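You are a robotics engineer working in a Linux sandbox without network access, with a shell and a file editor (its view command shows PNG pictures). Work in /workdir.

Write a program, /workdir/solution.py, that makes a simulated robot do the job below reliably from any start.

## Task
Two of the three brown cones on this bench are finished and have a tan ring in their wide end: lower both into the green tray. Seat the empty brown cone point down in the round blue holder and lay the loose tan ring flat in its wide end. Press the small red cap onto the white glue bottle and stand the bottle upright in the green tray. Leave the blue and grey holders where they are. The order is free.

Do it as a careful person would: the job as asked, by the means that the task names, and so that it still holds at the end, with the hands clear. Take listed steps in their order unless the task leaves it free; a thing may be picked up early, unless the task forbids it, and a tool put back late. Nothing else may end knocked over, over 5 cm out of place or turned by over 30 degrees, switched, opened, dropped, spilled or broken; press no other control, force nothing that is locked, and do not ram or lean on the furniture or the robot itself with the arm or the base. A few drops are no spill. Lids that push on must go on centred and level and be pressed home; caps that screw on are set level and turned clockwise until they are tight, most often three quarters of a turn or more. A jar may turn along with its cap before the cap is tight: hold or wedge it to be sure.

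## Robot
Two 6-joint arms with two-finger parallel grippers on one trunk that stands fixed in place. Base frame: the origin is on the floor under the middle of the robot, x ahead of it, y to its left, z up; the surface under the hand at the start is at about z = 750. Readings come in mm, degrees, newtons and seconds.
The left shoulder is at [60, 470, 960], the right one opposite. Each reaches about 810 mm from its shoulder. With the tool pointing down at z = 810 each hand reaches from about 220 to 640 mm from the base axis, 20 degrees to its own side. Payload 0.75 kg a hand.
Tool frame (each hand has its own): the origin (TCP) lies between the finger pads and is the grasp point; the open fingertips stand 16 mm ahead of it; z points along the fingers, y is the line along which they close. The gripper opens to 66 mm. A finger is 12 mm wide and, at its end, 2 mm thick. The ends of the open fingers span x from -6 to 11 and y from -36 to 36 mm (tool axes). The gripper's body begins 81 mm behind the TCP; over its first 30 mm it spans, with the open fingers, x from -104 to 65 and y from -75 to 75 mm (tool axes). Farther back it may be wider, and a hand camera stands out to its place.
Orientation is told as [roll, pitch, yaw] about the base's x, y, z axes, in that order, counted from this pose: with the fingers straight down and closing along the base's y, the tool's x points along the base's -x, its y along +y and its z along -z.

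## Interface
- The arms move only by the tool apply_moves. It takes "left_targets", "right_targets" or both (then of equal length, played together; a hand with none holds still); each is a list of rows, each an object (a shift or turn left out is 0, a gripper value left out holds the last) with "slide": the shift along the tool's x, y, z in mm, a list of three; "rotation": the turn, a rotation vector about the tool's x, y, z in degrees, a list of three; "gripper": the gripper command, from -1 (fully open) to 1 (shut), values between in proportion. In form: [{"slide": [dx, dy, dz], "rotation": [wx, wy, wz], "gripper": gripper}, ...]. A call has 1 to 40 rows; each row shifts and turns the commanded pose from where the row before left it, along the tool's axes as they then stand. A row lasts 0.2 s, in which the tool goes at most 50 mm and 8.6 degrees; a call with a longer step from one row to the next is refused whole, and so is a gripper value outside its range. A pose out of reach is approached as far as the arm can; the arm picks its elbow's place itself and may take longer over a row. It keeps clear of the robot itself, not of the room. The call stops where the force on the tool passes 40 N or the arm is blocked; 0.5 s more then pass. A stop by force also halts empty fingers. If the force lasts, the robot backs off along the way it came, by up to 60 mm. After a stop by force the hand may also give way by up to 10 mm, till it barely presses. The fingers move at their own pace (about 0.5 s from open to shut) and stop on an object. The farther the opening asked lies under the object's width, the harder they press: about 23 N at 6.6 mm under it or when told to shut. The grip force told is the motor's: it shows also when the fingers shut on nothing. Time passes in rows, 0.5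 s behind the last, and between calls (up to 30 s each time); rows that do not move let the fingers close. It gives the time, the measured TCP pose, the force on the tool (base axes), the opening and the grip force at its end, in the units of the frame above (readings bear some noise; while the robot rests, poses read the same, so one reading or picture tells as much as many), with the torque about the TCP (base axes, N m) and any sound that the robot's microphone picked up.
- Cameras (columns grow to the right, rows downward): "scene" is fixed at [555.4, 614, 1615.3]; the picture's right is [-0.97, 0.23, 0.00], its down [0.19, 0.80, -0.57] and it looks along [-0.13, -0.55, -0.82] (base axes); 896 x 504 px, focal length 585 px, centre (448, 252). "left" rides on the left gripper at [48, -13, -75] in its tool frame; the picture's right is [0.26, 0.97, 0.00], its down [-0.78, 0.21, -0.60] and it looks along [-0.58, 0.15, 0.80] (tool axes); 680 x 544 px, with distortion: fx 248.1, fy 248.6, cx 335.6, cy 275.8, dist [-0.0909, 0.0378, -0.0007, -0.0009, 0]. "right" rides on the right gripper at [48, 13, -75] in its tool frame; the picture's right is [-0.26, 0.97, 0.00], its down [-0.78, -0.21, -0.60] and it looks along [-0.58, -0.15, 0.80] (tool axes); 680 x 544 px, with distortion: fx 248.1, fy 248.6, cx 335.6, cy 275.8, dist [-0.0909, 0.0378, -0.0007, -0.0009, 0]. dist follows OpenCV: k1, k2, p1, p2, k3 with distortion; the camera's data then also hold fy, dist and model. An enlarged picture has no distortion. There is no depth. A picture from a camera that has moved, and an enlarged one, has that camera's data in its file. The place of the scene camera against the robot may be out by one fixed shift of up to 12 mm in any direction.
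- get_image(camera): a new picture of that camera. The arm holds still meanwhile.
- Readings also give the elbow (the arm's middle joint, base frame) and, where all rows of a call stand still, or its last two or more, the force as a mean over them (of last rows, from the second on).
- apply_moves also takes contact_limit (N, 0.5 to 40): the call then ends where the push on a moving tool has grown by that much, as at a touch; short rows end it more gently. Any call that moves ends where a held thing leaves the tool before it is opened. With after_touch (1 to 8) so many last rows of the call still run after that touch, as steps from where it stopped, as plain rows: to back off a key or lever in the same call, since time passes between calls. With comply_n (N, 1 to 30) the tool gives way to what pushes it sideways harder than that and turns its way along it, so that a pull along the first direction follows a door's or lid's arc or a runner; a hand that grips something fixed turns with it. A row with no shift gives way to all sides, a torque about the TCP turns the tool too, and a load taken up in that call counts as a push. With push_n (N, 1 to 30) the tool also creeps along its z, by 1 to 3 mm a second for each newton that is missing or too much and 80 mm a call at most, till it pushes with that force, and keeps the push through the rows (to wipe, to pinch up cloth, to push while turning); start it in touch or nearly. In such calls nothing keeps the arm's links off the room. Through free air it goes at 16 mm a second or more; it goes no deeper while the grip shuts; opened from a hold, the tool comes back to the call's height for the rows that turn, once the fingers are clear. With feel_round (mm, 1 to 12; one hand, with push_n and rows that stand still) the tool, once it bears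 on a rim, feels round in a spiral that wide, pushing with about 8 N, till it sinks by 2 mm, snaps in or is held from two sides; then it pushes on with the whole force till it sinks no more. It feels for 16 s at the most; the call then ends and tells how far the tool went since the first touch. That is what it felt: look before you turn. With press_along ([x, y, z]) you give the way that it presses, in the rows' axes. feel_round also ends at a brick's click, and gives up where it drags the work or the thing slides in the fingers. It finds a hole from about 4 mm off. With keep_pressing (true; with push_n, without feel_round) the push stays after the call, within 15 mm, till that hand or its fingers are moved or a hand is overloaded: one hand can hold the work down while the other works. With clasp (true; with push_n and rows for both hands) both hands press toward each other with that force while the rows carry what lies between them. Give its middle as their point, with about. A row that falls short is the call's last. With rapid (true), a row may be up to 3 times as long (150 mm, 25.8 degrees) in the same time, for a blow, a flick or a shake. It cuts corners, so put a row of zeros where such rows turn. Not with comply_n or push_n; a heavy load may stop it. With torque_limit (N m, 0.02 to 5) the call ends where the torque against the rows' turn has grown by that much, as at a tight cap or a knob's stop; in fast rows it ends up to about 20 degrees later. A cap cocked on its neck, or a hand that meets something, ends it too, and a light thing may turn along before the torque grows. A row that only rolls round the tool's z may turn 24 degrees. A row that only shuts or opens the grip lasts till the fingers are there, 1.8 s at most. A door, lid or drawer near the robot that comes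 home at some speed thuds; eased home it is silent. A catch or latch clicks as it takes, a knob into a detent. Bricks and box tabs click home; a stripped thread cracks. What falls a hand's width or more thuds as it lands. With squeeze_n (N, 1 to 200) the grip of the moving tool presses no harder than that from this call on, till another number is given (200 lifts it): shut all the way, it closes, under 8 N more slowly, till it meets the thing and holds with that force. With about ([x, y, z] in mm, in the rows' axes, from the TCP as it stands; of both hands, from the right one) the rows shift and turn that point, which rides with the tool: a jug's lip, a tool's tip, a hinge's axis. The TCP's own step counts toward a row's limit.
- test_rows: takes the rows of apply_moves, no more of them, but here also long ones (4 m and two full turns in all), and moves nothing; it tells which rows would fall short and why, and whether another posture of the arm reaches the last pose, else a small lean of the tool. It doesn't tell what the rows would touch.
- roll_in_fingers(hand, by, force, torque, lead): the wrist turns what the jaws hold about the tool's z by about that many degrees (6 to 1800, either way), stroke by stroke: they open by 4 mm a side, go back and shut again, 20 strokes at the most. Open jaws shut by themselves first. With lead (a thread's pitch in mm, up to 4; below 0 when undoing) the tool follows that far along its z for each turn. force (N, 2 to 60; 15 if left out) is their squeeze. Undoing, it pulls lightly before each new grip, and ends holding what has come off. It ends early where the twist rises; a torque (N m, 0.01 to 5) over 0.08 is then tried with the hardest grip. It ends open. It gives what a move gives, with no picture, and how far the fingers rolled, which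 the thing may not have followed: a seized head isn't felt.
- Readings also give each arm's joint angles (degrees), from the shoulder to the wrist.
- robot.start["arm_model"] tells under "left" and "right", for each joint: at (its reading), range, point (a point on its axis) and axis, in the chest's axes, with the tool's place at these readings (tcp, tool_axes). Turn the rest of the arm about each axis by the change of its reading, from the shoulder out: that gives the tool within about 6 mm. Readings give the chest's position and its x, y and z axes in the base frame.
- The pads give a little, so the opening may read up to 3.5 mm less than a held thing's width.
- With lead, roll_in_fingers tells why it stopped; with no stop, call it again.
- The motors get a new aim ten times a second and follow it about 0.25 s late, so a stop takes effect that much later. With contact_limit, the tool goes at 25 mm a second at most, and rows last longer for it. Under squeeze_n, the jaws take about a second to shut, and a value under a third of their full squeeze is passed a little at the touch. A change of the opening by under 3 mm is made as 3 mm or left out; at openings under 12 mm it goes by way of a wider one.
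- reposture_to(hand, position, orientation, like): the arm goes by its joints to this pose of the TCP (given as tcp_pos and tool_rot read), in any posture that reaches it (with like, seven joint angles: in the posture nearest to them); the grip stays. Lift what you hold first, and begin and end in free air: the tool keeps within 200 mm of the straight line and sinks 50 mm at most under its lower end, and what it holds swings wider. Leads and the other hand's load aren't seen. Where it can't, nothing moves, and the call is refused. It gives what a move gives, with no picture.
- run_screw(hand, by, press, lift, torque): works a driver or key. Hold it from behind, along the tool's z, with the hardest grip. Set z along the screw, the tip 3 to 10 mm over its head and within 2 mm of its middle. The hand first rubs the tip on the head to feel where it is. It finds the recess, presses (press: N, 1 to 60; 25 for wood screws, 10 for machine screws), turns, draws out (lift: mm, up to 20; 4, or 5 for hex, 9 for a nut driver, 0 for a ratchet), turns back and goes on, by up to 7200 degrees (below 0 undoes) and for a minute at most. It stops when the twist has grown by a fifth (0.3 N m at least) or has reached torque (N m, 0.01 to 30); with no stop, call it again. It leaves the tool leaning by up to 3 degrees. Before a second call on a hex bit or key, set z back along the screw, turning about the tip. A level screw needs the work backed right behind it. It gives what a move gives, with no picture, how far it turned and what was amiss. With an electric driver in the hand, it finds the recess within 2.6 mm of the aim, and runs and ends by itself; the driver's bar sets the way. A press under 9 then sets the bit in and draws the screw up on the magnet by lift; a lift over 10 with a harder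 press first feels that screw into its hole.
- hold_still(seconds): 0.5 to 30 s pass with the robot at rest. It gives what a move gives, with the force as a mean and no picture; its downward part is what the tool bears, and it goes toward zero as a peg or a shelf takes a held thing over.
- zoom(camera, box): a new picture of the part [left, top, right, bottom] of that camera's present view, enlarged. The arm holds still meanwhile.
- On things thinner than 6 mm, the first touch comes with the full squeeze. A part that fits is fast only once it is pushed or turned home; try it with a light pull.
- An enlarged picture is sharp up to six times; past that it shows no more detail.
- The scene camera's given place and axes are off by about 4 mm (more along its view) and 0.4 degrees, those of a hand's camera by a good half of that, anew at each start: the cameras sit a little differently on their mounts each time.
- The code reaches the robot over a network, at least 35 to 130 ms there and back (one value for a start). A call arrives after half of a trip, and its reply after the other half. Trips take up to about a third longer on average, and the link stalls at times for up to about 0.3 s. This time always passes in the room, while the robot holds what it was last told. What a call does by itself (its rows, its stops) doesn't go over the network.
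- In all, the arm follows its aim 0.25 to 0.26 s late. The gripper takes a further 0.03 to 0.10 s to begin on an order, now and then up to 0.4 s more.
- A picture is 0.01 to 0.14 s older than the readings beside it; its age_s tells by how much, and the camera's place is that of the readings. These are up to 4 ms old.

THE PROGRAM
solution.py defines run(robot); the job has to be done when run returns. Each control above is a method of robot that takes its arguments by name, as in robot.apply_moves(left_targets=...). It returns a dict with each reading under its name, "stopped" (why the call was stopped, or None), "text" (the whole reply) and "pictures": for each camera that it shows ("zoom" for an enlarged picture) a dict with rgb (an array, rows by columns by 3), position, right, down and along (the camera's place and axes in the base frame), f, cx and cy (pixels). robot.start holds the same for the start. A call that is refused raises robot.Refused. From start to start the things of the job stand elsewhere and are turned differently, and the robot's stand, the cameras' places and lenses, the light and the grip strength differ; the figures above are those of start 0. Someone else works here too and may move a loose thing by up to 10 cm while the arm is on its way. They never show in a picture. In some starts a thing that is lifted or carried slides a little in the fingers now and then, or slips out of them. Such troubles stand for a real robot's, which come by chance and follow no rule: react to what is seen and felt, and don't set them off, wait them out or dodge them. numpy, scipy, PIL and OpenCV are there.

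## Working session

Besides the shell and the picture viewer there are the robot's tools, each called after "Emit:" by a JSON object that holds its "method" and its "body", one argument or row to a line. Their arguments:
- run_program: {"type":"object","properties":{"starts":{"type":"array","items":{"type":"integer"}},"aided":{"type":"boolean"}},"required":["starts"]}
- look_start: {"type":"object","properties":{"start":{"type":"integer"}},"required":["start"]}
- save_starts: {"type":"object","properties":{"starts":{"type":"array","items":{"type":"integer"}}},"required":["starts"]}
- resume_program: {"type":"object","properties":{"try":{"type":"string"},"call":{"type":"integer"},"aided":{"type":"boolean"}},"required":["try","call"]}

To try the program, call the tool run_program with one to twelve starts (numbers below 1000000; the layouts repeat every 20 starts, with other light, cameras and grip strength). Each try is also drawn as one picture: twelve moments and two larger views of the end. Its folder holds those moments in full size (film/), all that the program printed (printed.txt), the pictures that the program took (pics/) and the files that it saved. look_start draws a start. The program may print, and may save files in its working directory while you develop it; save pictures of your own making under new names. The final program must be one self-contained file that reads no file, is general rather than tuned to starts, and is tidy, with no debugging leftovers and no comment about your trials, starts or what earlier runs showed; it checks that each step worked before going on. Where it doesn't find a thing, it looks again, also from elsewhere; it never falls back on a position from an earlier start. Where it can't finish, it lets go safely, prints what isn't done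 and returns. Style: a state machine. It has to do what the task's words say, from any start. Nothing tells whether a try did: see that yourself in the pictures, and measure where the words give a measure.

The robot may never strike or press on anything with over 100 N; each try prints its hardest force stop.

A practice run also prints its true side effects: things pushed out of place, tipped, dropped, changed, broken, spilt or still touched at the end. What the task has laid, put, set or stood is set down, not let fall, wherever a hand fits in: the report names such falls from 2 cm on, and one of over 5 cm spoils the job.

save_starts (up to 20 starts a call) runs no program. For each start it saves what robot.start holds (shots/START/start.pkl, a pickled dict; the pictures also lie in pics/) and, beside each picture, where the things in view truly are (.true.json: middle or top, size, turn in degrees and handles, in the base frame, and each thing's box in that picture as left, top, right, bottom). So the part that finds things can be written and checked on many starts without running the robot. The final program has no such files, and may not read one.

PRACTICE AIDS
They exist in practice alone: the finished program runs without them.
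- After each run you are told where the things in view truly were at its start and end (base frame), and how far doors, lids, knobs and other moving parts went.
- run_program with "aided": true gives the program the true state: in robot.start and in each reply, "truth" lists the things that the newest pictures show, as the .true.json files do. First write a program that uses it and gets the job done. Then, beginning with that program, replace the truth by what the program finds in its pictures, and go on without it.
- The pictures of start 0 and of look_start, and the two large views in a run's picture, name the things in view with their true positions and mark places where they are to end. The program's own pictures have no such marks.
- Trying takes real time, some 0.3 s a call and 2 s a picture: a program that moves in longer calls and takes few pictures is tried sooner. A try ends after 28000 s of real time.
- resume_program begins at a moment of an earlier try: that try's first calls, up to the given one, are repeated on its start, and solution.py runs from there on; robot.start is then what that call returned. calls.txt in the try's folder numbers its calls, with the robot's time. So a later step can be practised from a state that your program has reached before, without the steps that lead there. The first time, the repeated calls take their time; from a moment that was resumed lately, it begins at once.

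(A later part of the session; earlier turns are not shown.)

Emit:
{"method": "run_program", "body": {
  "starts": [1087,1108,1113,1247,1258,1289,1296,1281,1302,1264,1105,1283],
  "aided": true
}}

```text
start 1087: the program ran to its end; ended at 99 s after 49 calls; force stops 0; side effects: none; picture: runs/019_start1087/film.png
truly, at the start (base frame, mm): finished cone middle [405.0, 23.0, 804.0], turned -90.0 degrees; green packing tray middle [620.0, -127.0, 775.0], turned -90.0 degrees; finished cone middle [450.0, -317.0, 804.0], turned -90.0 degrees; brown cone middle [598.0, 111.0, 799.0], turned 98.0 degrees; blue cone holder top [405.0, 23.0, 755.0], turned -90.0 degrees; tan ring middle [481.0, 235.0, 758.0], turned -14.0 degrees; glue bottle middle [424.0, -154.0, 804.0], turned -108.0 degrees; green packing tray top [620.0, -127.0, 754.0], turned -90.0 degrees; glue bottle cap middle [400.0, -80.0, 767.0], turned -90.0 degrees; cone holder middle [405.0, 23.0, 776.0], turned -90.0 degrees; cone holder middle [450.0, -317.0, 776.0], turned -90.0 degrees
truly, at the end (base frame, mm): finished cone middle [634.0, -114.0, 772.0], turned 44.0 degrees; green packing tray middle [620.0, -127.0, 775.0], turned -90.0 degrees; finished cone middle [450.0, -317.0, 804.0], turned -90.0 degrees; brown cone middle [598.0, 111.0, 799.0], turned 98.0 degrees; blue cone holder top [405.0, 22.0, 755.0], turned -89.0 degrees; tan ring middle [481.0, 235.0, 758.0], turned -14.0 degrees; glue bottle middle [424.0, -154.0, 804.0], turned -108.0 degrees; green packing tray top [620.0, -127.0, 754.0], turned -90.0 degrees; glue bottle cap middle [400.0, -80.0, 767.0], turned -91.0 degrees; cone holder middle [450.0, -317.0, 776.0], turned -90.0 degrees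; cone holder middle [405.0, 22.0, 776.0], turned -89.0 degrees
carry: stopped: slipped (injected)
Not done: a finished cone is not in the tray; the cap is not pressed onto the bottle; the bottle does not stand in the tray; the empty cone is not seated in the blue holder; the ring does not lie flat in its cone

start 1108: the program ran to its end; ended at 188 s after 96 calls; force stops 0; side effects: none; picture: runs/019_start1108/film.png
truly, at the start (base frame, mm): finished cone middle [405.0, 85.0, 804.0], turned -90.0 degrees; green packing tray middle [620.0, -65.0, 775.0], turned -90.0 degrees; finished cone middle [450.0, -255.0, 804.0], turned -90.0 degrees; brown cone middle [620.0, 152.0, 799.0], turned 131.0 degrees; blue cone holder top [405.0, 85.0, 755.0], turned -90.0 degrees; tan ring middle [496.0, 321.0, 758.0], turned 116.0 degrees; glue bottle middle [392.0, -78.0, 804.0], turned -3.0 degrees; green packing tray top [620.0, -65.0, 754.0], turned -90.0 degrees; glue bottle cap middle [400.0, 20.0, 767.0], turned -90.0 degrees; cone holder middle [450.0, -255.0, 776.0], turned -90.0 degrees; cone holder middle [405.0, 85.0, 776.0], turned -90.0 degrees
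truly, at the end (base frame, mm): finished cone middle [618.0, -34.0, 772.0], turned -146.0 degrees; green packing tray middle [620.0, -65.0, 775.0], turned -90.0 degrees; finished cone middle [450.0, -255.0, 804.0], turned -90.0 degrees; brown cone middle [405.0, 85.0, 804.0], turned 90.0 degrees; blue cone holder top [405.0, 85.0, 755.0], turned -90.0 degrees; tan ring middle [496.0, 321.0, 758.0], turned 116.0 degrees; glue bottle middle [392.0, -78.0, 804.0], turned -3.0 degrees; green packing tray top [620.0, -65.0, 754.0], turned -90.0 degrees; cone holder middle [450.0, -255.0, 776.0], turned -90.0 degrees; cone holder middle [405.0, 85.0, 776.0], turned -90.0 degrees; glue bottle cap middle [400.0, 20.0, 767.0], turned -90.0 degrees
truly, parts that move: drill quill slides from 0 (shut) to 46 (open) mm: -0 at the start, -0 to -0 on the way, -0 at the end; drill chuck turns from 0 (shut) to 360 (open) degrees: 0 at the start, 0 to 0 on the way, 0 at the end
carry: stopped: slipped (injected)
Not done: a finished cone is not in the tray; the cap is not pressed onto the bottle; the bottle does not stand in the tray; the ring does not lie flat in its cone

start 1113: the program ran to its end; ended at 200 s after 105 calls; force stops 0; side effects: none; picture: runs/019_start1113/film.png
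truly, at the start (base frame, mm): finished cone middle [405.0, -9.0, 804.0], turned -90.0 degrees; green packing tray middle [667.0, -147.0, 775.0], turned -86.0 degrees; finished cone middle [450.0, -349.0, 804.0], turned -90.0 degrees; brown cone middle [525.0, 48.0, 799.0], turned 14.0 degrees; blue cone holder top [405.0, -9.0, 755.0], turned -90.0 degrees; tan ring middle [390.0, 196.0, 758.0], turned 135.0 degrees; glue bottle middle [425.0, -248.0, 804.0], turned 137.0 degrees; green packing tray top [667.0, -147.0, 754.0], turned -86.0 degrees; cone holder middle [405.0, -9.0, 776.0], turned -90.0 degrees; glue bottle cap middle [400.0, -80.0, 767.0], turned -90.0 degrees; cone holder middle [450.0, -349.0, 776.0], turned -90.0 degrees
truly, at the end (base frame, mm): finished cone middle [640.0, -113.0, 772.0], turned -72.0 degrees; green packing tray middle [667.0, -147.0, 775.0], turned -86.0 degrees; finished cone middle [450.0, -349.0, 804.0], turned -90.0 degrees; brown cone middle [405.0, -10.0, 804.0], turned -30.0 degrees; blue cone holder top [405.0, -10.0, 755.0], turned -90.0 degrees; tan ring middle [390.0, 196.0, 758.0], turned 135.0 degrees; glue bottle middle [425.0, -248.0, 804.0], turned 137.0 degrees; green packing tray top [667.0, -147.0, 754.0], turned -86.0 degrees; glue bottle cap middle [400.0, -80.0, 767.0], turned -90.0 degrees; cone holder middle [450.0, -349.0, 776.0], turned -90.0 degrees; cone holder middle [405.0, -10.0, 776.0], turned -90.0 degrees
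carry: stopped: slipped (injected)
Not done: a finished cone is not in the tray; the cap is not pressed onto the bottle; the bottle does not stand in the tray; the ring does not lie flat in its cone

start 1247: the program ran to its end; ended at 281 s after 136 calls; force stops 0; side effects: none; picture: runs/019_start1247/film.png
truly, at the start (base frame, mm): finished cone middle [405.0, 23.0, 804.0], turned -90.0 degrees; green packing tray middle [620.0, -127.0, 775.0], turned -90.0 degrees; finished cone middle [450.0, -317.0, 804.0], turned -90.0 degrees; brown cone middle [598.0, 111.0, 799.0], turned 97.0 degrees; blue cone holder top [405.0, 23.0, 755.0], turned -90.0 degrees; tan ring middle [481.0, 235.0, 758.0], turned -14.0 degrees; glue bottle middle [424.0, -154.0, 804.0], turned -108.0 degrees; green packing tray top [620.0, -127.0, 754.0], turned -90.0 degrees; cone holder middle [405.0, 23.0, 776.0], turned -90.0 degrees; glue bottle cap middle [400.0, -80.0, 767.0], turned -90.0 degrees; cone holder middle [450.0, -317.0, 776.0], turned -90.0 degrees
truly, at the end (base frame, mm): finished cone middle [594.0, -90.0, 772.0], turned 47.0 degrees; green packing tray middle [620.0, -127.0, 775.0], turned -90.0 degrees; finished cone middle [601.0, -171.0, 772.0], turned -180.0 degrees; brown cone middle [598.0, 111.0, 799.0], turned 97.0 degrees; blue cone holder top [405.0, 22.0, 755.0], turned -91.0 degrees; tan ring middle [481.0, 235.0, 758.0], turned -14.0 degrees; glue bottle middle [423.0, -156.0, 804.0], turned -108.0 degrees; green packing tray top [620.0, -127.0, 754.0], turned -90.0 degrees; glue bottle cap middle [423.0, -156.0, 845.0], turned 130.0 degrees; cone holder middle [450.0, -317.0, 776.0], turned -90.0 degrees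; cone holder middle [405.0, 22.0, 776.0], turned -91.0 degrees
carry: stopped: slipped (injected)
Not done: the bottle does not stand in the tray; the empty cone is not seated in the blue holder; the ring does not lie flat in its cone

start 1258: the program ran to its end; ended at 433 s after 177 calls; force stops 0; side effects: glue/cap tipped; glue/cap on the floor; picture: runs/019_start1258/film.png
truly, at the start (base frame, mm): finished cone middle [374.0, 50.0, 804.0], turned -90.0 degrees; green packing tray middle [589.0, -100.0, 775.0], turned -90.0 degrees; finished cone middle [419.0, -290.0, 804.0], turned -90.0 degrees; brown cone middle [525.0, 157.0, 799.0], turned -128.0 degrees; blue cone holder top [374.0, 50.0, 755.0], turned -90.0 degrees; tan ring middle [416.0, 296.0, 758.0], turned 102.0 degrees; glue bottle middle [378.0, -125.0, 804.0], turned 121.0 degrees; green packing tray top [589.0, -100.0, 754.0], turned -90.0 degrees; cone holder middle [374.0, 50.0, 776.0], turned -90.0 degrees; glue bottle cap middle [400.0, -180.0, 767.0], turned -90.0 degrees; cone holder middle [419.0, -290.0, 776.0], turned -90.0 degrees
truly, at the end (base frame, mm): finished cone middle [565.0, -59.0, 772.0], turned 60.0 degrees; green packing tray middle [589.0, -100.0, 775.0], turned -90.0 degrees; finished cone middle [524.0, -143.0, 772.0], turned 176.0 degrees; brown cone middle [525.0, 157.0, 799.0], turned -128.0 degrees; blue cone holder top [375.0, 49.0, 755.0], turned -90.0 degrees; tan ring middle [416.0, 296.0, 758.0], turned 102.0 degrees; glue bottle middle [378.0, -125.0, 804.0], turned 121.0 degrees; green packing tray top [589.0, -100.0, 754.0], turned -90.0 degrees; cone holder middle [419.0, -290.0, 776.0], turned -90.0 degrees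; cone holder middle [375.0, 49.0, 776.0], turned -90.0 degrees
carry: stopped: slipped (injected)
Not done: the cap is not pressed onto the bottle; the bottle does not stand in the tray; the empty cone is not seated in the blue holder; the ring does not lie flat in its cone

start 1289: the program ran to its end; ended at 262 s after 132 calls; force stops 0; side effects: glue tipped; glue was dropped, not set down; glue bottle was let fall 9 cm into its place; picture: runs/019_start1289/film.png
truly, at the start (base frame, mm): finished cone middle [405.0, 58.0, 804.0], turned -90.0 degrees; green packing tray middle [620.0, -92.0, 775.0], turned -90.0 degrees; finished cone middle [450.0, -282.0, 804.0], turned -90.0 degrees; brown cone middle [634.0, 95.0, 799.0], turned 172.0 degrees; blue cone holder top [405.0, 58.0, 755.0], turned -90.0 degrees; tan ring middle [515.0, 237.0, 758.0], turned 153.0 degrees; glue bottle middle [377.0, -29.0, 804.0], turned 74.0 degrees; green packing tray top [620.0, -92.0, 754.0], turned -90.0 degrees; glue bottle cap middle [400.0, -130.0, 767.0], turned -90.0 degrees; cone holder middle [405.0, 58.0, 776.0], turned -90.0 degrees; cone holder middle [450.0, -282.0, 776.0], turned -90.0 degrees
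truly, at the end (base frame, mm): finished cone middle [631.0, -64.0, 772.0], turned -128.0 degrees; green packing tray middle [620.0, -92.0, 775.0], turned -90.0 degrees; finished cone middle [598.0, -116.0, 772.0], turned -165.0 degrees; brown cone middle [634.0, 95.0, 799.0], turned 172.0 degrees; blue cone holder top [405.0, 58.0, 755.0], turned -90.0 degrees; tan ring middle [515.0, 237.0, 758.0], turned 153.0 degrees; glue bottle middle [522.0, -39.0, 764.0], turned 153.0 degrees; green packing tray top [620.0, -92.0, 754.0], turned -90.0 degrees; cone holder middle [450.0, -282.0, 776.0], turned -90.0 degrees; cone holder middle [405.0, 58.0, 776.0], turned -90.0 degrees
lower: the bottle has moved
carry: stopped: slipped (injected)
Not done: the bottle does not stand in the tray; the empty cone is not seated in the blue holder; the ring does not lie flat in its cone

start 1296: the program ran to its end; ended at 281 s after 147 calls; force stops 0; side effects: none; picture: runs/019_start1296/film.png
truly, at the start (base frame, mm): finished cone middle [405.0, 48.0, 804.0], turned -90.0 degrees; green packing tray middle [620.0, -102.0, 775.0], turned -90.0 degrees; finished cone middle [450.0, -292.0, 804.0], turned -90.0 degrees; brown cone middle [589.0, 148.0, 799.0], turned 6.0 degrees; blue cone holder top [405.0, 48.0, 755.0], turned -90.0 degrees; tan ring middle [461.0, 285.0, 758.0], turned -58.0 degrees; glue bottle middle [406.0, -200.0, 804.0], turned -148.0 degrees; green packing tray top [620.0, -102.0, 754.0], turned -90.0 degrees; glue bottle cap middle [400.0, -130.0, 767.0], turned -90.0 degrees; cone holder middle [405.0, 48.0, 776.0], turned -90.0 degrees; cone holder middle [450.0, -292.0, 776.0], turned -90.0 degrees
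truly, at the end (base frame, mm): finished cone middle [595.0, -65.0, 772.0], turned -77.0 degrees; green packing tray middle [620.0, -102.0, 775.0], turned -90.0 degrees; finished cone middle [600.0, -148.0, 772.0], turned -180.0 degrees; brown cone middle [589.0, 148.0, 799.0], turned 6.0 degrees; blue cone holder top [404.0, 46.0, 755.0], turned -90.0 degrees; tan ring middle [461.0, 285.0, 758.0], turned -58.0 degrees; glue bottle middle [520.0, -185.0, 808.0], turned -16.0 degrees; green packing tray top [620.0, -102.0, 754.0], turned -90.0 degrees; cone holder middle [449.0, -293.0, 776.0], turned -90.0 degrees; glue bottle cap middle [520.0, -185.0, 849.0], turned 112.0 degrees; cone holder middle [404.0, 46.0, 776.0], turned -90.0 degrees
carry: stopped: slipped (injected)
Not done: the empty cone is not seated in the blue holder; the ring does not lie flat in its cone

start 1281: the program ran to its end; ended at 424 s after 223 calls; force stops 0; side effects: glue tipped; picture: runs/019_start1281/film.png
truly, at the start (base frame, mm): finished cone middle [355.0, 148.0, 804.0], turned -90.0 degrees; green packing tray middle [570.0, -2.0, 775.0], turned -90.0 degrees; finished cone middle [400.0, -192.0, 804.0], turned -90.0 degrees; brown cone middle [610.0, 248.0, 799.0], turned 164.0 degrees; blue cone holder top [355.0, 148.0, 755.0], turned -90.0 degrees; tan ring middle [399.0, 305.0, 758.0], turned -82.0 degrees; glue bottle middle [335.0, -43.0, 804.0], turned 91.0 degrees; green packing tray top [570.0, -2.0, 754.0], turned -90.0 degrees; cone holder middle [400.0, -192.0, 776.0], turned -90.0 degrees; glue bottle cap middle [350.0, 70.0, 767.0], turned -90.0 degrees; cone holder middle [355.0, 148.0, 776.0], turned -90.0 degrees;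 marker pen middle [650.0, -252.0, 759.0], turned -90.0 degrees
truly, at the end (base frame, mm): finished cone middle [558.0, 13.0, 772.0], turned 34.0 degrees; green packing tray middle [570.0, -15.0, 775.0], turned -89.0 degrees; finished cone middle [585.0, -62.0, 772.0], turned 149.0 degrees; brown cone middle [610.0, 248.0, 799.0], turned 164.0 degrees; blue cone holder top [354.0, 148.0, 755.0], turned -91.0 degrees; tan ring middle [399.0, 305.0, 758.0], turned -82.0 degrees; glue bottle middle [491.0, -49.0, 764.0], turned 171.0 degrees; green packing tray top [570.0, -15.0, 754.0], turned -89.0 degrees; cone holder middle [354.0, 148.0, 776.0], turned -91.0 degrees; cone holder middle [400.0, -192.0, 776.0], turned -90.0 degrees; glue bottle cap middle [485.0, -89.0, 763.0], turned -9.0 degrees
lower: stopped: stopped in row 6 (right hand): the held thing left the tool; the commanded pose is now the measured one
carry: stopped: slipped (injected)
put_back: stopped: fell short
put_back: stopped: fell short
put_back: stopped: fell short
put_back: stopped: fell short
put_back: stopped: fell short
put_back: stopped: fell short
put_back: stopped: fell short
put_back: stopped: fell short
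put_back: stopped: fell short
put_back: stopped: fell short
put_back: stopped: fell short
Not done: the bottle does not stand in the tray; the empty cone is not seated in the blue holder; the ring does not lie flat in its cone

start 1302: the program ran to its end; ended at 382 s after 164 calls; force stops 0; side effects: cone on the floor; picture: runs/019_start1302/film.png
truly, at the start (base frame, mm): finished cone middle [375.0, 50.0, 804.0], turned -90.0 degrees; green packing tray middle [590.0, -100.0, 775.0], turned -90.0 degrees; finished cone middle [420.0, -290.0, 804.0], turned -90.0 degrees; brown cone middle [661.0, 100.0, 799.0], turned -93.0 degrees; blue cone holder top [375.0, 50.0, 755.0], turned -90.0 degrees; tan ring middle [419.0, 186.0, 758.0], turned -63.0 degrees; glue bottle middle [406.0, -74.0, 804.0], turned -22.0 degrees; green packing tray top [590.0, -100.0, 754.0], turned -90.0 degrees; cone holder middle [375.0, 50.0, 776.0], turned -90.0 degrees; glue bottle cap middle [400.0, -180.0, 767.0], turned -90.0 degrees; cone holder middle [420.0, -290.0, 776.0], turned -90.0 degrees
truly, at the end (base frame, mm): finished cone middle [584.0, -63.0, 772.0], turned 45.0 degrees; green packing tray middle [590.0, -100.0, 775.0], turned -90.0 degrees; finished cone middle [420.0, -290.0, 804.0], turned -90.0 degrees; blue cone holder top [375.0, 50.0, 755.0], turned -90.0 degrees; tan ring middle [419.0, 186.0, 758.0], turned -63.0 degrees; glue bottle middle [406.0, -74.0, 804.0], turned -22.0 degrees; green packing tray top [590.0, -100.0, 754.0], turned -90.0 degrees; glue bottle cap middle [400.0, -180.0, 767.0], turned -90.0 degrees; cone holder middle [420.0, -290.0, 776.0], turned -90.0 degrees; cone holder middle [375.0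, 50.0, 776.0], turned -90.0 degrees
lower: stopped: slipped (injected)
Not done: a finished cone is not in the tray; the cap is not pressed onto the bottle; the bottle does not stand in the tray; the empty cone is not seated in the blue holder; the ring does not lie flat in its cone

start 1264: the program ran to its end; ended at 253 s after 128 calls; force stops 0; side effects: none; picture: runs/019_start1264/film.png
truly, at the start (base frame, mm): finished cone middle [405.0, -87.0, 804.0], turned -90.0 degrees; green packing tray middle [649.0, -215.0, 775.0], turned 178.0 degrees; finished cone middle [450.0, -427.0, 804.0], turned -90.0 degrees; brown cone middle [568.0, 49.0, 799.0], turned -82.0 degrees; blue cone holder top [405.0, -87.0, 755.0], turned -90.0 degrees; tan ring middle [421.0, 118.0, 758.0], turned -143.0 degrees; glue bottle middle [400.0, -315.0, 804.0], turned -90.0 degrees; green packing tray top [649.0, -215.0, 754.0], turned 178.0 degrees; cone holder middle [405.0, -87.0, 776.0], turned -90.0 degrees; glue bottle cap middle [400.0, -180.0, 767.0], turned -90.0 degrees; cone holder middle [450.0, -427.0, 776.0], turned -90.0 degrees
truly, at the end (base frame, mm): finished cone middle [646.0, -179.0, 772.0], turned -167.0 degrees; green packing tray middle [649.0, -215.0, 775.0], turned 178.0 degrees; finished cone middle [450.0, -427.0, 804.0], turned -90.0 degrees; brown cone middle [405.0, -87.0, 804.0], turned -151.0 degrees; blue cone holder top [405.0, -87.0, 755.0], turned -91.0 degrees; tan ring middle [405.0, -87.0, 845.0], turned -151.0 degrees; glue bottle middle [400.0, -315.0, 804.0], turned -90.0 degrees; green packing tray top [649.0, -215.0, 754.0], turned 178.0 degrees; glue bottle cap middle [400.0, -180.0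, 767.0], turned -90.0 degrees; cone holder middle [405.0, -87.0, 776.0], turned -91.0 degrees; cone holder middle [450.0, -427.0, 776.0], turned -90.0 degrees
carry: stopped: slipped (injected)
Not done: a finished cone is not in the tray; the cap is not pressed onto the bottle; the bottle does not stand in the tray

start 1105: the program ran to its end; ended at 207 s after 104 calls; force stops 0; side effects: none; picture: runs/019_start1105/film.png
truly, at the start (base frame, mm): finished cone middle [405.0, 17.0, 804.0], turned -90.0 degrees; green packing tray middle [629.0, -96.0, 775.0], turned 91.0 degrees; finished cone middle [450.0, -323.0, 804.0], turned -90.0 degrees; brown cone middle [634.0, 114.0, 799.0], turned -46.0 degrees; blue cone holder top [405.0, 17.0, 755.0], turned -90.0 degrees; tan ring middle [444.0, 261.0, 758.0], turned 122.0 degrees; glue bottle middle [422.0, -131.0, 804.0], turned 122.0 degrees; green packing tray top [629.0, -96.0, 754.0], turned 91.0 degrees; glue bottle cap middle [400.0, -180.0, 767.0], turned -90.0 degrees; cone holder middle [450.0, -323.0, 776.0], turned -90.0 degrees; cone holder middle [405.0, 17.0, 776.0], turned -90.0 degrees
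truly, at the end (base frame, mm): finished cone middle [605.0, -58.0, 772.0], turned 62.0 degrees; green packing tray middle [629.0, -96.0, 775.0], turned 91.0 degrees; finished cone middle [450.0, -323.0, 804.0], turned -90.0 degrees; brown cone middle [406.0, 16.0, 804.0], turned -90.0 degrees; blue cone holder top [406.0, 16.0, 755.0], turned -90.0 degrees; tan ring middle [444.0, 261.0, 758.0], turned 122.0 degrees; glue bottle middle [422.0, -131.0, 804.0], turned 122.0 degrees; green packing tray top [629.0, -96.0, 754.0], turned 91.0 degrees; glue bottle cap middle [400.0, -180.0, 767.0], turned -90.0 degrees; cone holder middle [450.0, -323.0, 776.0], turned -90.0 degrees; cone holder middle [406.0, 16.0, 776.0], turned -90.0 degrees
carry: stopped: slipped (injected)
Not done: a finished cone is not in the tray; the cap is not pressed onto the bottle; the bottle does not stand in the tray; the ring does not lie flat in its cone

start 1283: the program ran to its end; ended at 267 s after 137 calls; force stops 0; side effects: glue tipped; glue was dropped, not set down; picture: runs/019_start1283/film.png
truly, at the start (base frame, mm): finished cone middle [405.0, 16.0, 804.0], turned -90.0 degrees; green packing tray middle [620.0, -134.0, 775.0], turned -90.0 degrees; finished cone middle [450.0, -324.0, 804.0], turned -90.0 degrees; brown cone middle [497.0, 139.0, 799.0], turned -68.0 degrees; blue cone holder top [405.0, 16.0, 755.0], turned -90.0 degrees; tan ring middle [384.0, 232.0, 758.0], turned 37.0 degrees; glue bottle middle [400.0, -219.0, 804.0], turned -179.0 degrees; green packing tray top [620.0, -134.0, 754.0], turned -90.0 degrees; cone holder middle [405.0, 16.0, 776.0], turned -90.0 degrees; glue bottle cap middle [400.0, -80.0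, 767.0], turned -90.0 degrees; cone holder middle [450.0, -324.0, 776.0], turned -90.0 degrees
truly, at the end (base frame, mm): finished cone middle [596.0, -98.0, 772.0], turned 46.0 degrees; green packing tray middle [620.0, -134.0, 775.0], turned -90.0 degrees; finished cone middle [601.0, -179.0, 772.0], turned 179.0 degrees; brown cone middle [497.0, 139.0, 799.0], turned -68.0 degrees; blue cone holder top [406.0, 17.0, 755.0], turned -90.0 degrees; tan ring middle [384.0, 232.0, 758.0], turned 37.0 degrees; glue bottle middle [564.0, -174.0, 765.0], turned -27.0 degrees; green packing tray top [620.0, -134.0, 754.0], turned -90.0 degrees; cone holder middle [450.0, -324.0, 776.0], turned -90.0 degrees; cone holder middle [406.0, 17.0, 776.0], turned -90.0 degrees; glue bottle cap middle [545.0, -210.0, 764.0], turned 161.0 degrees
carry: stopped: slipped (injected)
Not done: the bottle does not stand in the tray; the empty cone is not seated in the blue holder; the ring does not lie flat in its cone
```

```bash
cd /workdir && cat lg.py; grep -n "==\|TROUBLE\|FAULT\|!!\|SLIDE" runs/019_start1281/log.txt | sed -n 30,90p | cut -c1-220
```

```text
import sys,glob,re
d=glob.glob(f'/workdir/runs/{int(sys.argv[1]):03d}_start{sys.argv[2]}')[0]
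ls=open(d+'/log.txt').read().split('\n')
if len(sys.argv)==3:
    for k,l in enumerate(ls):
        if re.match(r'(== (survey|approach|put_back|finish|give_up|nudge)|TROUBLE|  SLIDE|   !!|  find .* True)',l) and k>11: print(k,l[:170])
else:
    for k in range(int(sys.argv[3]),min(len(ls),int(sys.argv[4]))):
        l=ls[k]
        if len(sys.argv)>5 and re.match(sys.argv[5],l): continue
        print(k,re.sub(r' +',' ',l)[:230])
163:== grip bottle call 123 t 232.1 real 372
165:   !! 125 apply_moves None heard: pop pop
169:FAULT ('bottle', 'mid')
170:   !! 131 apply_moves None heard: snap, thud snap, thud
173:== recover bottle call 132 t 248.4 real 398
177:== survey bottle call 135 t 251.5 real 401
191:== choose bottle call 142 t 268.4 real 428
193:== approach second cone call 142 t 268.4 real 429
203:== grip second cone call 151 t 287.8 real 452
206:== carry second cone call 153 t 292.0 real 457
210:== lower second cone call 155 t 296.5 real 464
218:== release second cone call 161 t 304.3 real 477
220:== check second cone call 162 t 305.2 real 478
224:== choose second cone call 164 t 308.2 real 482
226:== approach bottle call 164 t 308.2 real 482
236:== grip bottle call 174 t 336.9 real 510
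239:== carry bottle call 176 t 340.4 real 515
242:== put_back bottle call 177 t 340.4 real 517
243:   !! 178 apply_moves None right hand out of reach, approached as far as the arm can: row 7 (row 7: joint 6 at its end (1 is at the shoulder); short by 3.0 mm and 5.0 degrees) None
244:TROUBLE stopped: fell short
245:== recover bottle call 178 t 342.8 real 520
247:== carry bottle call 179 t 343.7 real 521
250:== put_back bottle call 180 t 343.7 real 523
251:   !! 181 apply_moves None right hand out of reach, approached as far as the arm can: row 2 (row 2: joint 6 at its end (1 is at the shoulder); short by 4.0 mm and 5.0 degrees) None
252:TROUBLE stopped: fell short
253:== recover bottle call 181 t 345.2 real 525
255:== carry bottle call 182 t 346.1 real 527
258:== put_back bottle call 183 t 346.1 real 529
259:   !! 184 apply_moves None right hand out of reach, approached as far as the arm can: row 2 (row 2: joint 6 at its end (1 is at the shoulder); short by 4.0 mm and 5.0 degrees) None
260:TROUBLE stopped: fell short
261:== recover bottle call 184 t 347.6 real 531
263:== carry bottle call 185 t 348.5 real 533
266:== put_back bottle call 186 t 348.5 real 535
267:   !! 187 apply_moves None right hand out of reach, approached as far as the arm can: row 2 (row 2: joint 6 at its end (1 is at the shoulder); short by 4.0 mm and 5.0 degrees) None
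268:TROUBLE stopped: fell short
269:== recover bottle call 187 t 350.0 real 537
271:== carry bottle call 188 t 350.9 real 538
274:== put_back bottle call 189 t 350.9 real 540
275:   !! 190 apply_moves None right hand out of reach, approached as far as the arm can: row 2 (row 2: joint 6 at its end (1 is at the shoulder); short by 4.0 mm and 5.0 degrees) None
276:TROUBLE stopped: fell short
277:== recover bottle call 190 t 352.4 real 543
279:== put_back bottle call 191 t 353.3 real 544
280:   !! 192 apply_moves None right hand out of reach, approached as far as the arm can: row 2 (row 2: joint 6 at its end (1 is at the shoulder); short by 5.0 mm and 5.0 degrees) None
281:TROUBLE stopped: fell short
282:== recover bottle call 192 t 354.3 real 546
284:== put_back bottle call 193 t 355.3 real 547
285:   !! 194 apply_moves None right hand out of reach, approached as far as the arm can: row 2 (row 2: joint 6 at its end (1 is at the shoulder); short by 5.0 mm and 5.0 degrees) None
286:TROUBLE stopped: fell short
287:== recover bottle call 194 t 356.2 real 550
289:== put_back bottle call 195 t 357.2 real 551
290:   !! 196 apply_moves None right hand out of reach, approached as far as the arm can: row 2 (row 2: joint 6 at its end (1 is at the shoulder); short by 4.0 mm and 5.0 degrees) None
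291:TROUBLE stopped: fell short
292:== recover bottle call 196 t 358.2 real 553
294:== put_back bottle call 197 t 359.1 real 555
295:   !! 198 apply_moves None right hand out of reach, approached as far as the arm can: row 2 (row 2: joint 6 at its end (1 is at the shoulder); short by 5.0 mm and 5.0 degrees) None
296:TROUBLE stopped: fell short
297:== recover bottle call 198 t 360.1 real 557
299:== put_back bottle call 199 t 361.1 real 558
300:   !! 200 apply_moves None right hand out of reach, approached as far as the arm can: row 2 (row 2: joint 6 at its end (1 is at the shoulder); short by 6.0 mm and 5.0 degrees) None
301:TROUBLE stopped: fell short
302:== recover bottle call 200 t 362.1 real 560
```

View /workdir/runs/019_start1281/film.png

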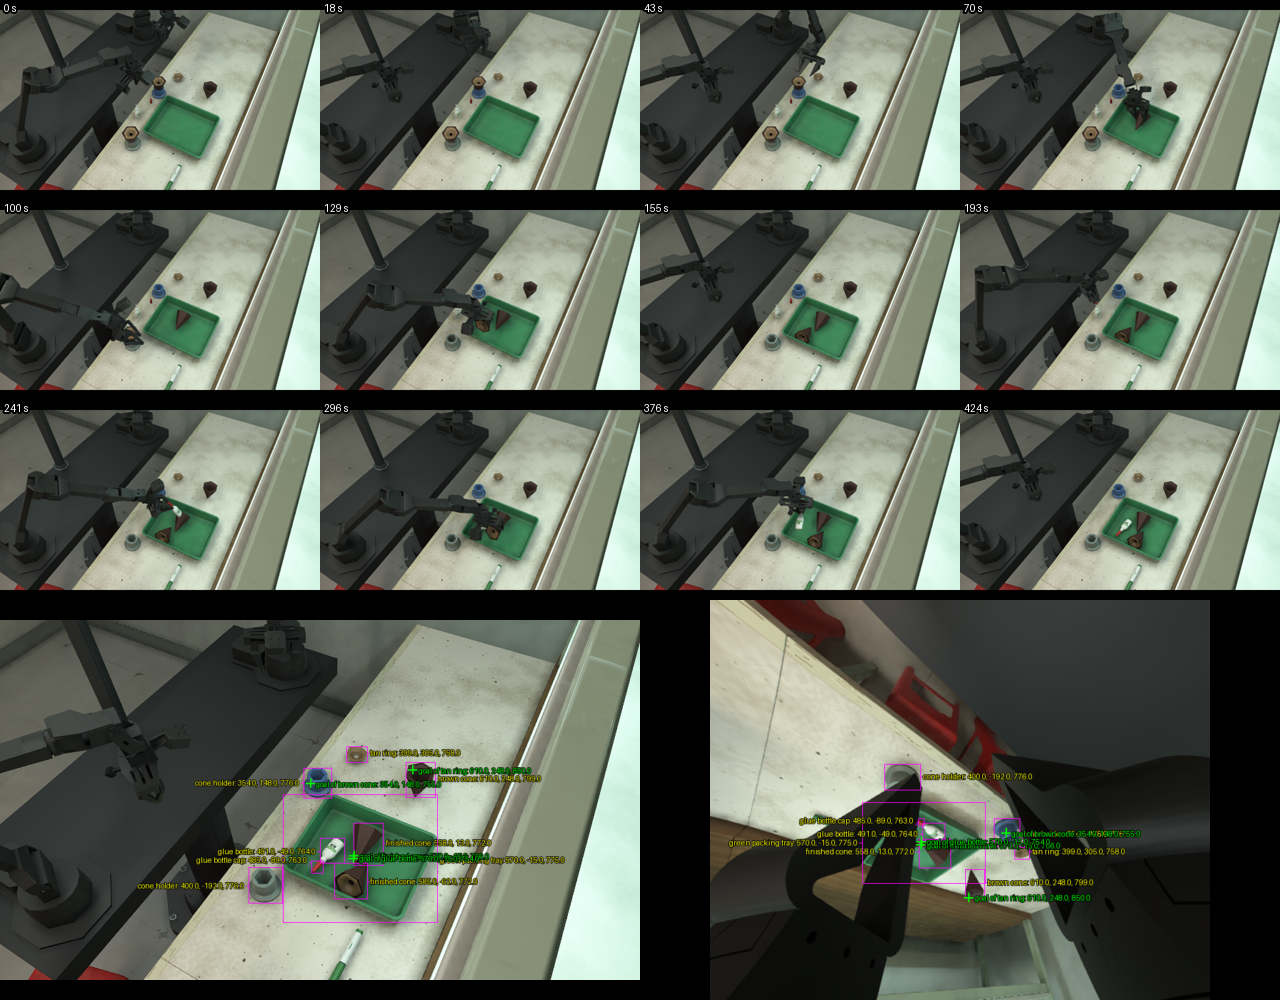

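```bash
cd /workdir && python lg.py 19 1281 60 245 '     errors' | cut -c1-200 | sed -n 1,190p
```

```text
60 == approach second cone call 39 t 80.7 real 135
61  grip 66.0 -> 65.9 0.0
62  look 11 right 0.2s tray 0.0 0.00 e[11 2 0] t0/0 | blue 0.2 0.80 | grey 0.8 0.63 | cap 0.5 0.99 | bott 1.0 0.33 | empt 0.5 0.96 | seco 0.6 0.98 e[ 9 2 -1] t0/0 | firs 0.4 0.78 
64  move [ 409.6 -231.9 838.6] calls 47..48 miss 0.6 [-0.2 -0. -0.5 -0.2 -0.1 0.2] F [ 1.3 -0.4 -2.8]
65  look 12 right 0.1s tray 0.0 0.00 e[11 2 0] t0/0 | blue 0.3 0.87 | grey 0.8 0.65 | cap 0.5 0.99 | bott 0.9 0.39 | empt 0.2 0.82 | seco 0.6 0.97 e[10 2 -1] t0/0 | firs 0.3 0.76 
67  move [ 409.5 -202.2 822.7] calls 50..50 miss 0.5 [-0.1 -0.2 0.5 -0.2 0. 0.1] F [-0.4 -1.2 0.2]
68  look 13 right 0.1s tray 0.0 0.00 e[11 2 0] t0/0 | blue 0.2 0.99 | grey 0.6 0.69 | cap 0.3 0.89 | bott 0.7 0.44 | seco 0.6 0.99 e[10 2 -1] t0/0 
70 == grip second cone call 51 t 111.8 real 175
71  grip 0 -> 54.7 33.0
72  move [ 409.9 -202.2 883.6] calls 53..53 miss 0.7 [-0.3 -0.3 0.5 -0.1 -0.3 0.2] F [-5. 0.9 -0.9]
73 == carry second cone call 53 t 116.3 real 182
74  look 14 right 0.3s tray 0.2 0.26 e[11 2 0] t0/0 | blue 0.4 0.90 | grey 0.4 0.93 | cap 1.0 1.00 | bott 1.0 0.40 | empt 0.3 0.74 | seco 0.8 0.95 e[10 3 -1] t0/0 | firs 0.9 0.74 
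76  way second cone right 9.1 [ 41. 42. 66. 5. 50. 119.]
77 == lower second cone call 57 t 129.4 real 204
78  look 15 right 0.2s tray 0.2 1.00 e[11 1 0] t0/0 | grey 0.2 0.89 | bott 0.4 0.40 | seco 0.7 0.95 e[11 3 0] t80/80 | firs 0.4 0.97 
80  move [516.9 -61.7 866. ] calls 59..59 miss 2.8 [-0.5 -1.3 -2.4 -0.2 0. 0.1] F [ 0. -0.2 -2.5]
81  move [516.9 -61.7 816. ] calls 60..60 miss 5.0 [-1.8 -1.4 -4.2 -0.2 0.6 -0.1] F [-7.2 -6. -3.7]
82  look 16 right 0.2s tray 0.1 1.00 e[11 2 0] t0/0 | grey 0.2 0.66 | seco 0.9 0.94 e[10 2 0] t79/80 | firs 0.4 0.88 
84  !! 62 apply_moves stopped in row 6 (right hand): the held thing left the tool; the commanded pose is now the measured one stopped in row 6 (right hand): the held thing left the tool; the commanded
85 TROUBLE stopped: stopped in row 6 (right hand): the held thing left the tool; the commanded pose is now the measured one
86 == recover second cone call 62 t 136.2 real 218
87  grip 0 -> 0.0 22.2
88  grip 66.0 -> 65.9 0.0
89  grip 66.0 -> 65.9 0.1
90  move [516.9 -61.7 866. ] calls 66..66 miss 2.9 [-0.1 -0.3 -2.8 -0.3 0.1 0.2] F [ 0.7 1.1 -0.9]
91 == survey second cone call 66 t 142.1 real 228
92  look 17 scene 0.2s tray 1.0 0.94 e[10 5 0] t0/0 | blue 1.0 0.98 | grey 1.0 0.87 | ring 1.0 0.91 | cap 1.0 0.99 | bott 1.0 0.48 | empt 1.0 0.99 | seco 0.7 0.98 e[10 5 -1] t71/71 | firs 1.0 0.12 
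93  find second cone False 0.0s
94  look 18 scene 0.2s tray 0.9 0.71 e[11 4 0] t0/0 | grey 1.0 0.75 | cap 0.3 0.97 | bott 1.0 0.60 | seco 0.7 0.99 e[10 4 -1] t71/71 | firs 1.0 0.06 
95  find second cone False 0.0s
96  find first cone True 0.7s 0.90 [561.3 14.6 771.3] e[10 4 -1] t71/71
97  look 19 right 0.9s tray 0.8 0.93 e[11 4 0] t0/0 | blue 1.0 1.00 | ring 0.8 0.75 | cap 1.0 1.00 | seco 0.8 0.97 e[11 4 -1] t71/71 | firs 1.0 0.95 MOVED ['first cone']
99  find first cone False 0.0s
100  find second cone False 0.0s
101  look 20 scene 0.1s tray 0.9 0.76 e[11 4 0] t0/0 | blue 0.1 1.00 | grey 1.0 0.74 | cap 0.1 1.00 | seco 0.7 0.99 e[11 4 -1] t71/71 | firs 1.0 0.96 | empt 0.3 1.00 
102  find first cone False 0.0s
103 == choose second cone call 75 t 159.0 real 259
104  way cap right 4.1 [ 65. 45. 66. -11. 52. 23.]
105 == approach cap call 75 t 159.0 real 262
106  grip 36 -> 36.0 0.1
107  look 21 right 0.2s tray 0.3 0.97 | blue 0.5 1.00 | cap 1.0 1.00 e[11 5 0] t0/0 | bott 0.3 0.68 e[10 5 0] t0/0 | seco 0.2 0.33 | empt 1.0 0.63 
109  move [354.9 68.8 807.3] calls 79..81 miss 2.0 [ 0.6 0.2 1.8 0.1 0.1 -0.2] F [-3.4 -7.2 -0.6]
110  look 22 right 0.1s tray 0.2 1.00 | blue 0.4 1.00 | cap 1.0 1.00 e[11 5 0] t0/0 | bott 0.1 0.55 e[10 5 0] t0/0 | empt 1.0 0.65 
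112  move [361.6 75.2 782. ] calls 83..83 miss 1.4 [ 0. 1.1 0.7 0.2 -0.1 -0.2] F [ 2. 3.1 -0.4]
113  look 23 right 0.1s blue 0.4 1.00 | cap 1.0 0.99 e[11 5 0] t0/0 | bott 0.0 0.00 e[10 5 0] t0/0 | empt 1.0 0.76 
115 == grip cap call 84 t 174.7 real 282
116  grip 0 -> 12.6 32.8
117  move [361.5 76.3 822.4] calls 86..86 miss 0.8 [-0.3 0.7 0.1 0.2 0.1 0. ] F [ 8.3 17.4 -0.4]
118 == carry cap call 86 t 178.2 real 287
119  look 24 right 0.2s blue 0.4 0.99 | cap 0.8 0.95 e[11 4 -1] t1/1 | bott 0.0 0.00 e[10 5 0] t0/0 | empt 0.3 0.42 
121  way cap right 0.0 [58. 22. 90. -2. 50. -4.]
122 == lower cap call 88 t 182.5 real 294
123  look 25 right 0.3s tray 0.5 0.99 | blue 0.4 1.00 | grey 0.3 0.81 | cap 0.8 0.93 e[9 4 0] t1/0 | bott 1.0 0.49 e[10 5 0] t0/0 | seco 1.0 0.74 | firs 0.3 0.79 | empt 0.4 0.79 
125  move [346.5 -35.5 915.7] calls 90..90 miss 1.4 [ 0. -1.2 -0.5 -0.1 0.3 -0.2] F [3.8 4.6 0.1]
126  move [346.5 -35.5 898.7] calls 91..95 miss 2.6 [-1. -1.6 -1.7 -0.3 0.2 0.1] F [-3.3 -4.6 -2.9]
127  look 26 right 0.7s tray 0.4 1.00 | blue 0.1 1.00 | grey 0.3 0.77 | cap 0.8 0.96 e[9 4 0] t0/2 | bott 1.0 0.45 e[10 5 0] t0/0 | seco 1.0 0.69 | firs 0.1 1.00 | empt 0.3 0.71 
129  move [346.5 -35.4 898.5] calls 97..101 miss 1.0 [ 0.1 0.4 0.8 0.1 -0.1 0.2] F [4.8 7.6 1.1]
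130  look 27 right 0.7s tray 0.4 0.98 | blue 0.2 1.00 | grey 0.3 0.76 | cap 0.8 0.96 e[9 3 1] t0/2 | bott 1.0 0.48 e[10 5 0] t0/0 | seco 1.0 0.71 | firs 0.2 0.93 | empt 0.3 0.75 
132 == thread cap call 102 t 200.4 real 324
133  look 28 scene 0.1s tray 0.2 0.99 | blue 0.6 0.98 | cap 0.0 0.00 e[9 3 1] t0/2 | bott 1.0 0.57 e[10 5 0] t0/0 
134  move [346.4 -35.5 895.3] calls 104..106 miss 0.5 [-0.5 -0.1 -0. -0.2 0.1 -0. ] F [-2.2 -3.3 -2.4]
135  probe call 107 short 0.5 [ 0.3 1.1 0.5 -0. -0.1 -0. ] F [ 0.6 -1.5 -1.1]
136 == press cap call 107 t 207.8 real 337
137  probe call 108 short -0.7 [-0.9 0.5 -0.7 0.1 0.3 -0. ] F [-1.3 -3. -2.8]
138  move [346.8 -35.1 864.3] calls 109..109 miss 1.3 [-0.4 1. 0.6 0. 0.2 0. ] F [2.2 3.8 0. ]
139  press 110 [-0.7 -1.5 4.1 -0.5 0.3 0. ] cmd [-0.1 -0.7 0.2 0.1 -0.4 -0.1] F [-1.7 -2.3 1.9] 12.6
140  press 111 [-1.2 -2.7 1.4 -0.6 0.3 0.1] cmd [-0. -0. 0.3 0.2 -0.1 0.1] F [3.6 6.9 9.4] 12.6
141  !! 112 apply_moves None heard: snap snap
142  press 112 [-1.5 -1.8 0.1 -0.3 0.3 0. ] cmd [-0.1 0.9 0.5 0.1 -0. 0.1] F [ 1.8 3.4 16. ] 12.6
143  press 113 [-1. -1.3 0.1 -0.1 0.2 0. ] cmd [-0. -0.5 -0.2 0. -0.5 0.1] F [-4.9 -8.1 0.1] 12.6
144 == release cap call 113 t 215.7 real 349
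145  grip 36 -> 35.7 0.0
146 == check cap call 114 t 216.9 real 350
147  move [335.7 -51.6 917.6] calls 115..115 miss 3.6 [ 0.4 1.2 3.4 0.3 -0.1 0.1] F [3.2 5.5 1.6]
148  look 29 right 0.1s tray 0.6 0.96 | blue 0.1 1.00 | grey 0.4 0.90 | cap 1.0 1.00 e[10 5 0] t0/0 | bott 0.7 0.73 e[10 5 0] t0/0 | seco 1.0 0.72 | firs 0.1 1.00 | empt 1.0 0.67 
150 == choose cap call 116 t 220.0 real 354
151  way bottle right 5.5 [ 70. 19. 103. -36. 45. 70.]
152 == approach bottle call 116 t 220.0 real 356
153  grip 42 -> 41.8 0.0
154  look 30 right 0.2s tray 0.5 0.97 e[11 3 0] t0/0 | blue 0.8 1.00 | grey 1.0 0.80 | ring 0.4 0.67 | cap 1.0 0.98 | bott 0.7 0.70 e[10 5 0] t0/0 | seco 0.4 0.69 | firs 1.0 0.67 
156  move [326.1 -45.2 859.2] calls 120..120 miss 1.2 [-1.1 -0.3 0.1 -0. 0.3 0.1] F [-0.4 1.2 -1.3]
157  look 31 right 0.2s tray 0.1 0.88 e[11 3 0] t0/0 | blue 0.6 1.00 | grey 1.0 0.76 | cap 1.0 0.93 | bott 0.7 0.71 e[10 5 0] t0/0 | seco 0.2 1.00 | firs 0.8 0.68 
159  move [342.2 -39.8 830. ] calls 122..122 miss 1.4 [-1.3 0.5 -0.1 0.1 0.2 0.1] F [-0.6 -1.4 -0.9]
160  look 32 right 0.1s tray 0.1 0.98 e[11 3 0] t0/0 | blue 0.4 0.99 | grey 0.6 0.69 | cap 1.0 0.84 | bott 0.7 0.64 e[10 5 0] t0/0 | seco 0.2 0.95 | firs 0.5 0.80 
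162 == grip bottle call 123 t 232.1 real 372
163  grip 0 -> 14.1 33.2
164  !! 125 apply_moves None heard: pop pop
165  move [341.2 -40.4 870.7] calls 125..125 miss 2.4 [-0.1 -1.3 1.9 0. -0.1 -0.1] F [ 1.1 0.9 -0.6]
166  move [341.1 -41.7 930. ] calls 126..126 miss 2.2 [-0.1 -1.4 1.7 -0.1 -0. 0.1] F [-0.6 -0.5 -0.3]
167  move [521.1 -9.4 873.8] calls 130..130 miss 2.5 [-1.1 -0.5 -2. -0.2 0.3 -0.2] F [-5.9 -5.5 1.3]
168 FAULT ('bottle', 'mid')
169  !! 131 apply_moves None heard: snap, thud snap, thud
170  grip 42 -> 41.9 0.1
171  grip 0 -> 0.0 25.7
172 == recover bottle call 132 t 248.4 real 398
173  grip 0 -> 0.0 26.0
174  grip 42 -> 41.8 0.1
175  grip 42 -> 41.8 0.0
176 == survey bottle call 135 t 251.5 real 401
177  look 33 scene 0.2s tray 1.0 0.96 e[10 4 0] t0/0 | blue 0.9 0.98 | grey 1.0 0.89 | ring 1.0 0.93 | cap 0.4 0.00 | bott 0.7 0.24 e[43 44 44] t0/91 | seco 0.7 0.73 | firs 0.9 0.42 | empt 1.0 0.98 
178  find cap False 0.0s
179  find bottle True 4.0s 0.90 [496.6 -34.9 765. ] e[10 4 1] t89/91
180  find first cone True 0.5s 0.90 [562.6 18.9 771.4] e[11 4 -1] t71/71
181  look 34 scene 0.7s tray 0.8 0.81 e[10 3 0] t0/0 | blue 0.1 1.00 | grey 1.0 0.76 | cap 1.0 1.00 | bott 0.7 0.87 e[10 4 1] t89/91 | seco 0.7 0.86 | firs 1.0 0.95 MOVED ['first cone']
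182  find first cone False 0.0s
183  find cap False 0.0s
184  find bottle False 0.0s
185  look 35 right 0.2s tray 0.8 0.80 e[10 3 0] t0/0 | blue 1.0 1.00 | grey 0.4 0.94 | cap 0.9 0.99 | bott 0.7 0.96 e[10 4 1] t90/91 | seco 0.7 0.91 | firs 0.7 0.81 
187  find first cone False 0.0s
188  find cap False 0.0s
189  find bottle False 0.0s
190 == choose bottle call 142 t 268.4 real 428
191  way second cone right 28.3 [ 34. 48. 58. 16. 65. 115.]
192 == approach second cone call 142 t 268.4 real 429
193  grip 66.0 -> 65.8 0.0
194  look 36 right 0.2s tray 0.2 1.00 e[10 3 0] t0/0 | grey 0.4 0.75 | cap 0.9 0.96 | bott 0.7 0.86 | seco 0.9 0.94 e[10 4 -1] t71/71 | firs 0.3 0.90 
196  move [529.6 -86.2 808.9] calls 147..148 miss 1.2 [ 0.2 -0.4 1.1 -0. -0.1 0.2] F [-15.7 -8.7 -0.9]
197  look 37 right 0.1s tray 0.2 1.00 e[10 3 0] t0/0 | grey 0.3 0.52 | cap 0.7 0.97 | bott 0.8 0.85 | seco 1.0 0.75 e[10 4 -1] t71/71 | firs 0.3 0.93 
199  move [529.9 -74.7 777.2] calls 150..150 miss 0.9 [-0.4 -0.2 0.6 0. 0.2 0. ] F [-13.8 -9.9 -0.3]
200  look 38 right 0.1s tray 0.1 0.94 e[10 3 0] t0/0 | cap 0.4 0.96 | bott 0.7 0.78 | seco 1.0 0.70 e[10 4 -1] t71/71 | firs 0.2 0.93 
202 == grip second cone call 151 t 287.8 real 452
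203  grip 0 -> 50.7 33.0
204  move [530. -75.4 838.5] calls 153..153 miss 5.1 [-0.1 -2.9 -4.1 -0.6 0.1 -0.2] F [-7.3 -6.4 -2.4]
205 == carry second cone call 153 t 292.0 real 457
206  look 39 right 0.2s tray 0.1 0.20 e[10 6 0] t0/0 | cap 0.3 0.47 | bott 0.6 0.44 | seco 0.6 0.94 e[9 7 1] t71/71 | firs 0.4 0.84 
208  way second cone right 12.7 [ 40. 50. 58. -10. 42. 130.]
209 == lower second cone call 155 t 296.5 real 464
210  look 40 right 0.2s tray 0.1 0.92 e[10 6 0] t0/0 | bott 0.7 0.62 | seco 0.6 0.97 e[9 7 1] t71/71 | firs 0.6 0.64 
212  move [582.3 -60.3 849.2] calls 157..157 miss 1.0 [ 0.8 -0.2 0.5 -0.2 -0.2 0.1] F [-2.5 -2.8 -1.4]
213  move [582.3 -60.3 799.2] calls 158..158 miss 2.8 [-1. -0.4 -2.5 0.1 0.3 -0.2] F [-1.9 -1.5 -3.1]
214  look 41 right 0.2s tray 0.1 0.98 e[10 6 0] t0/0 | bott 0.6 0.42 | seco 0.6 0.89 e[9 7 1] t70/70 | firs 0.4 0.87 
216  move [582.4 -60.3 784.1] calls 160..161 miss 0.8 [-0.5 -0.6 0.2 -0.1 -0. 0. ] F [ 1.7 2.1 -1.6]
217 == release second cone call 161 t 304.3 real 477
218  grip 66.0 -> 65.8 0.1
219 == check second cone call 162 t 305.2 real 478
220  move [547.4 -80.8 848.7] calls 163..163 miss 2.6 [-0.8 -2.1 -0.9 -0.3 0.2 -0.1] F [-9.8 -7.3 -0.9]
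221  look 42 right 0.2s tray 0.2 0.84 e[12 7 0] t0/0 | cap 0.8 1.00 | bott 0.8 0.89 | seco 0.9 0.87 e[ 9 7 -1] t71/71 | firs 0.5 0.82 
223 == choose second cone call 164 t 308.2 real 482
224  way bottle right 120.1 [ 48. 46. 60. -8. 67. -154.]
225 == approach bottle call 164 t 308.2 real 482
226  grip 42 -> 41.9 0.0
227  look 43 right 0.2s tray 0.2 0.95 e[10 7 0] t0/0 | blue 0.2 0.95 | cap 0.9 0.98 | bott 0.8 0.84 e[9 8 1] t90/91 | seco 0.3 0.87 | firs 0.5 0.41 
229  move [475.8 -51.7 808.4] calls 170..171 miss 1.6 [ 0.5 0.1 -1.5 0. 0. -0.1] F [-1.8 -2.1 -3. ]
230  look 44 right 0.1s tray 0.1 1.00 e[10 7 0] t0/0 | cap 0.9 0.97 | bott 0.8 0.85 e[9 8 1] t90/91 | firs 0.4 0.73 
232  move [481.3 -49.7 775.2] calls 173..173 miss 1.4 [-0. -0.6 1.2 -0.2 -0.2 -0.1] F [-10.6 -10.6 -0.5]
233  look 45 right 0.1s tray 0.1 0.99 e[9 7 0] t0/0 | cap 0.9 0.99 | bott 0.8 0.82 e[9 8 1] t90/91 | firs 0.2 0.82 
235 == grip bottle call 174 t 336.9 real 510
236  grip 0 -> 14.4 32.8
237  move [481.6 -49. 816.9] calls 176..176 miss 2.1 [-0.6 0.7 -1.7 0.2 0.2 0.2] F [14.2 13.7 -1.4]
238 == carry bottle call 176 t 340.4 real 515
239  look 46 right 0.3s tray 0.1 0.96 e[9 7 0] t0/0 | cap 0.4 0.97 | bott 0.6 0.80 e[7 8 0] t91/91 | seco 0.2 0.94 | firs 0.2 0.31 
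241 == put_back bottle call 177 t 340.4 real 517
242  !! 178 apply_moves None right hand out of reach, approached as far as the arm can: row 7 (row 7: joint 6 at its end (1 is at the shoulder); short by 3.0 mm and 5.0 degrees) None
243 TROUBLE stopped: fell short
244 == recover bottle call 178 t 342.8 real 520
```

```bash
cd /workdir && for f in runs/01[2-9]_*/log.txt; do grep -H -n "heard: .*pop" $f | cut -c1-150; done; grep -n -i "pop\|snap" runs/019_start1281/calls.txt | cut -c1-300; sed -n 123,127p runs/019_start1281/calls.txt | cut -c1-400
```

```text
runs/019_start1281/log.txt:165:   !! 125 apply_moves None heard: pop pop
123 232.2 s get_image
124 233.5 s apply_moves
125 235.7 s apply_moves
126 237.7 s apply_moves
127 240.7 s apply_moves
```

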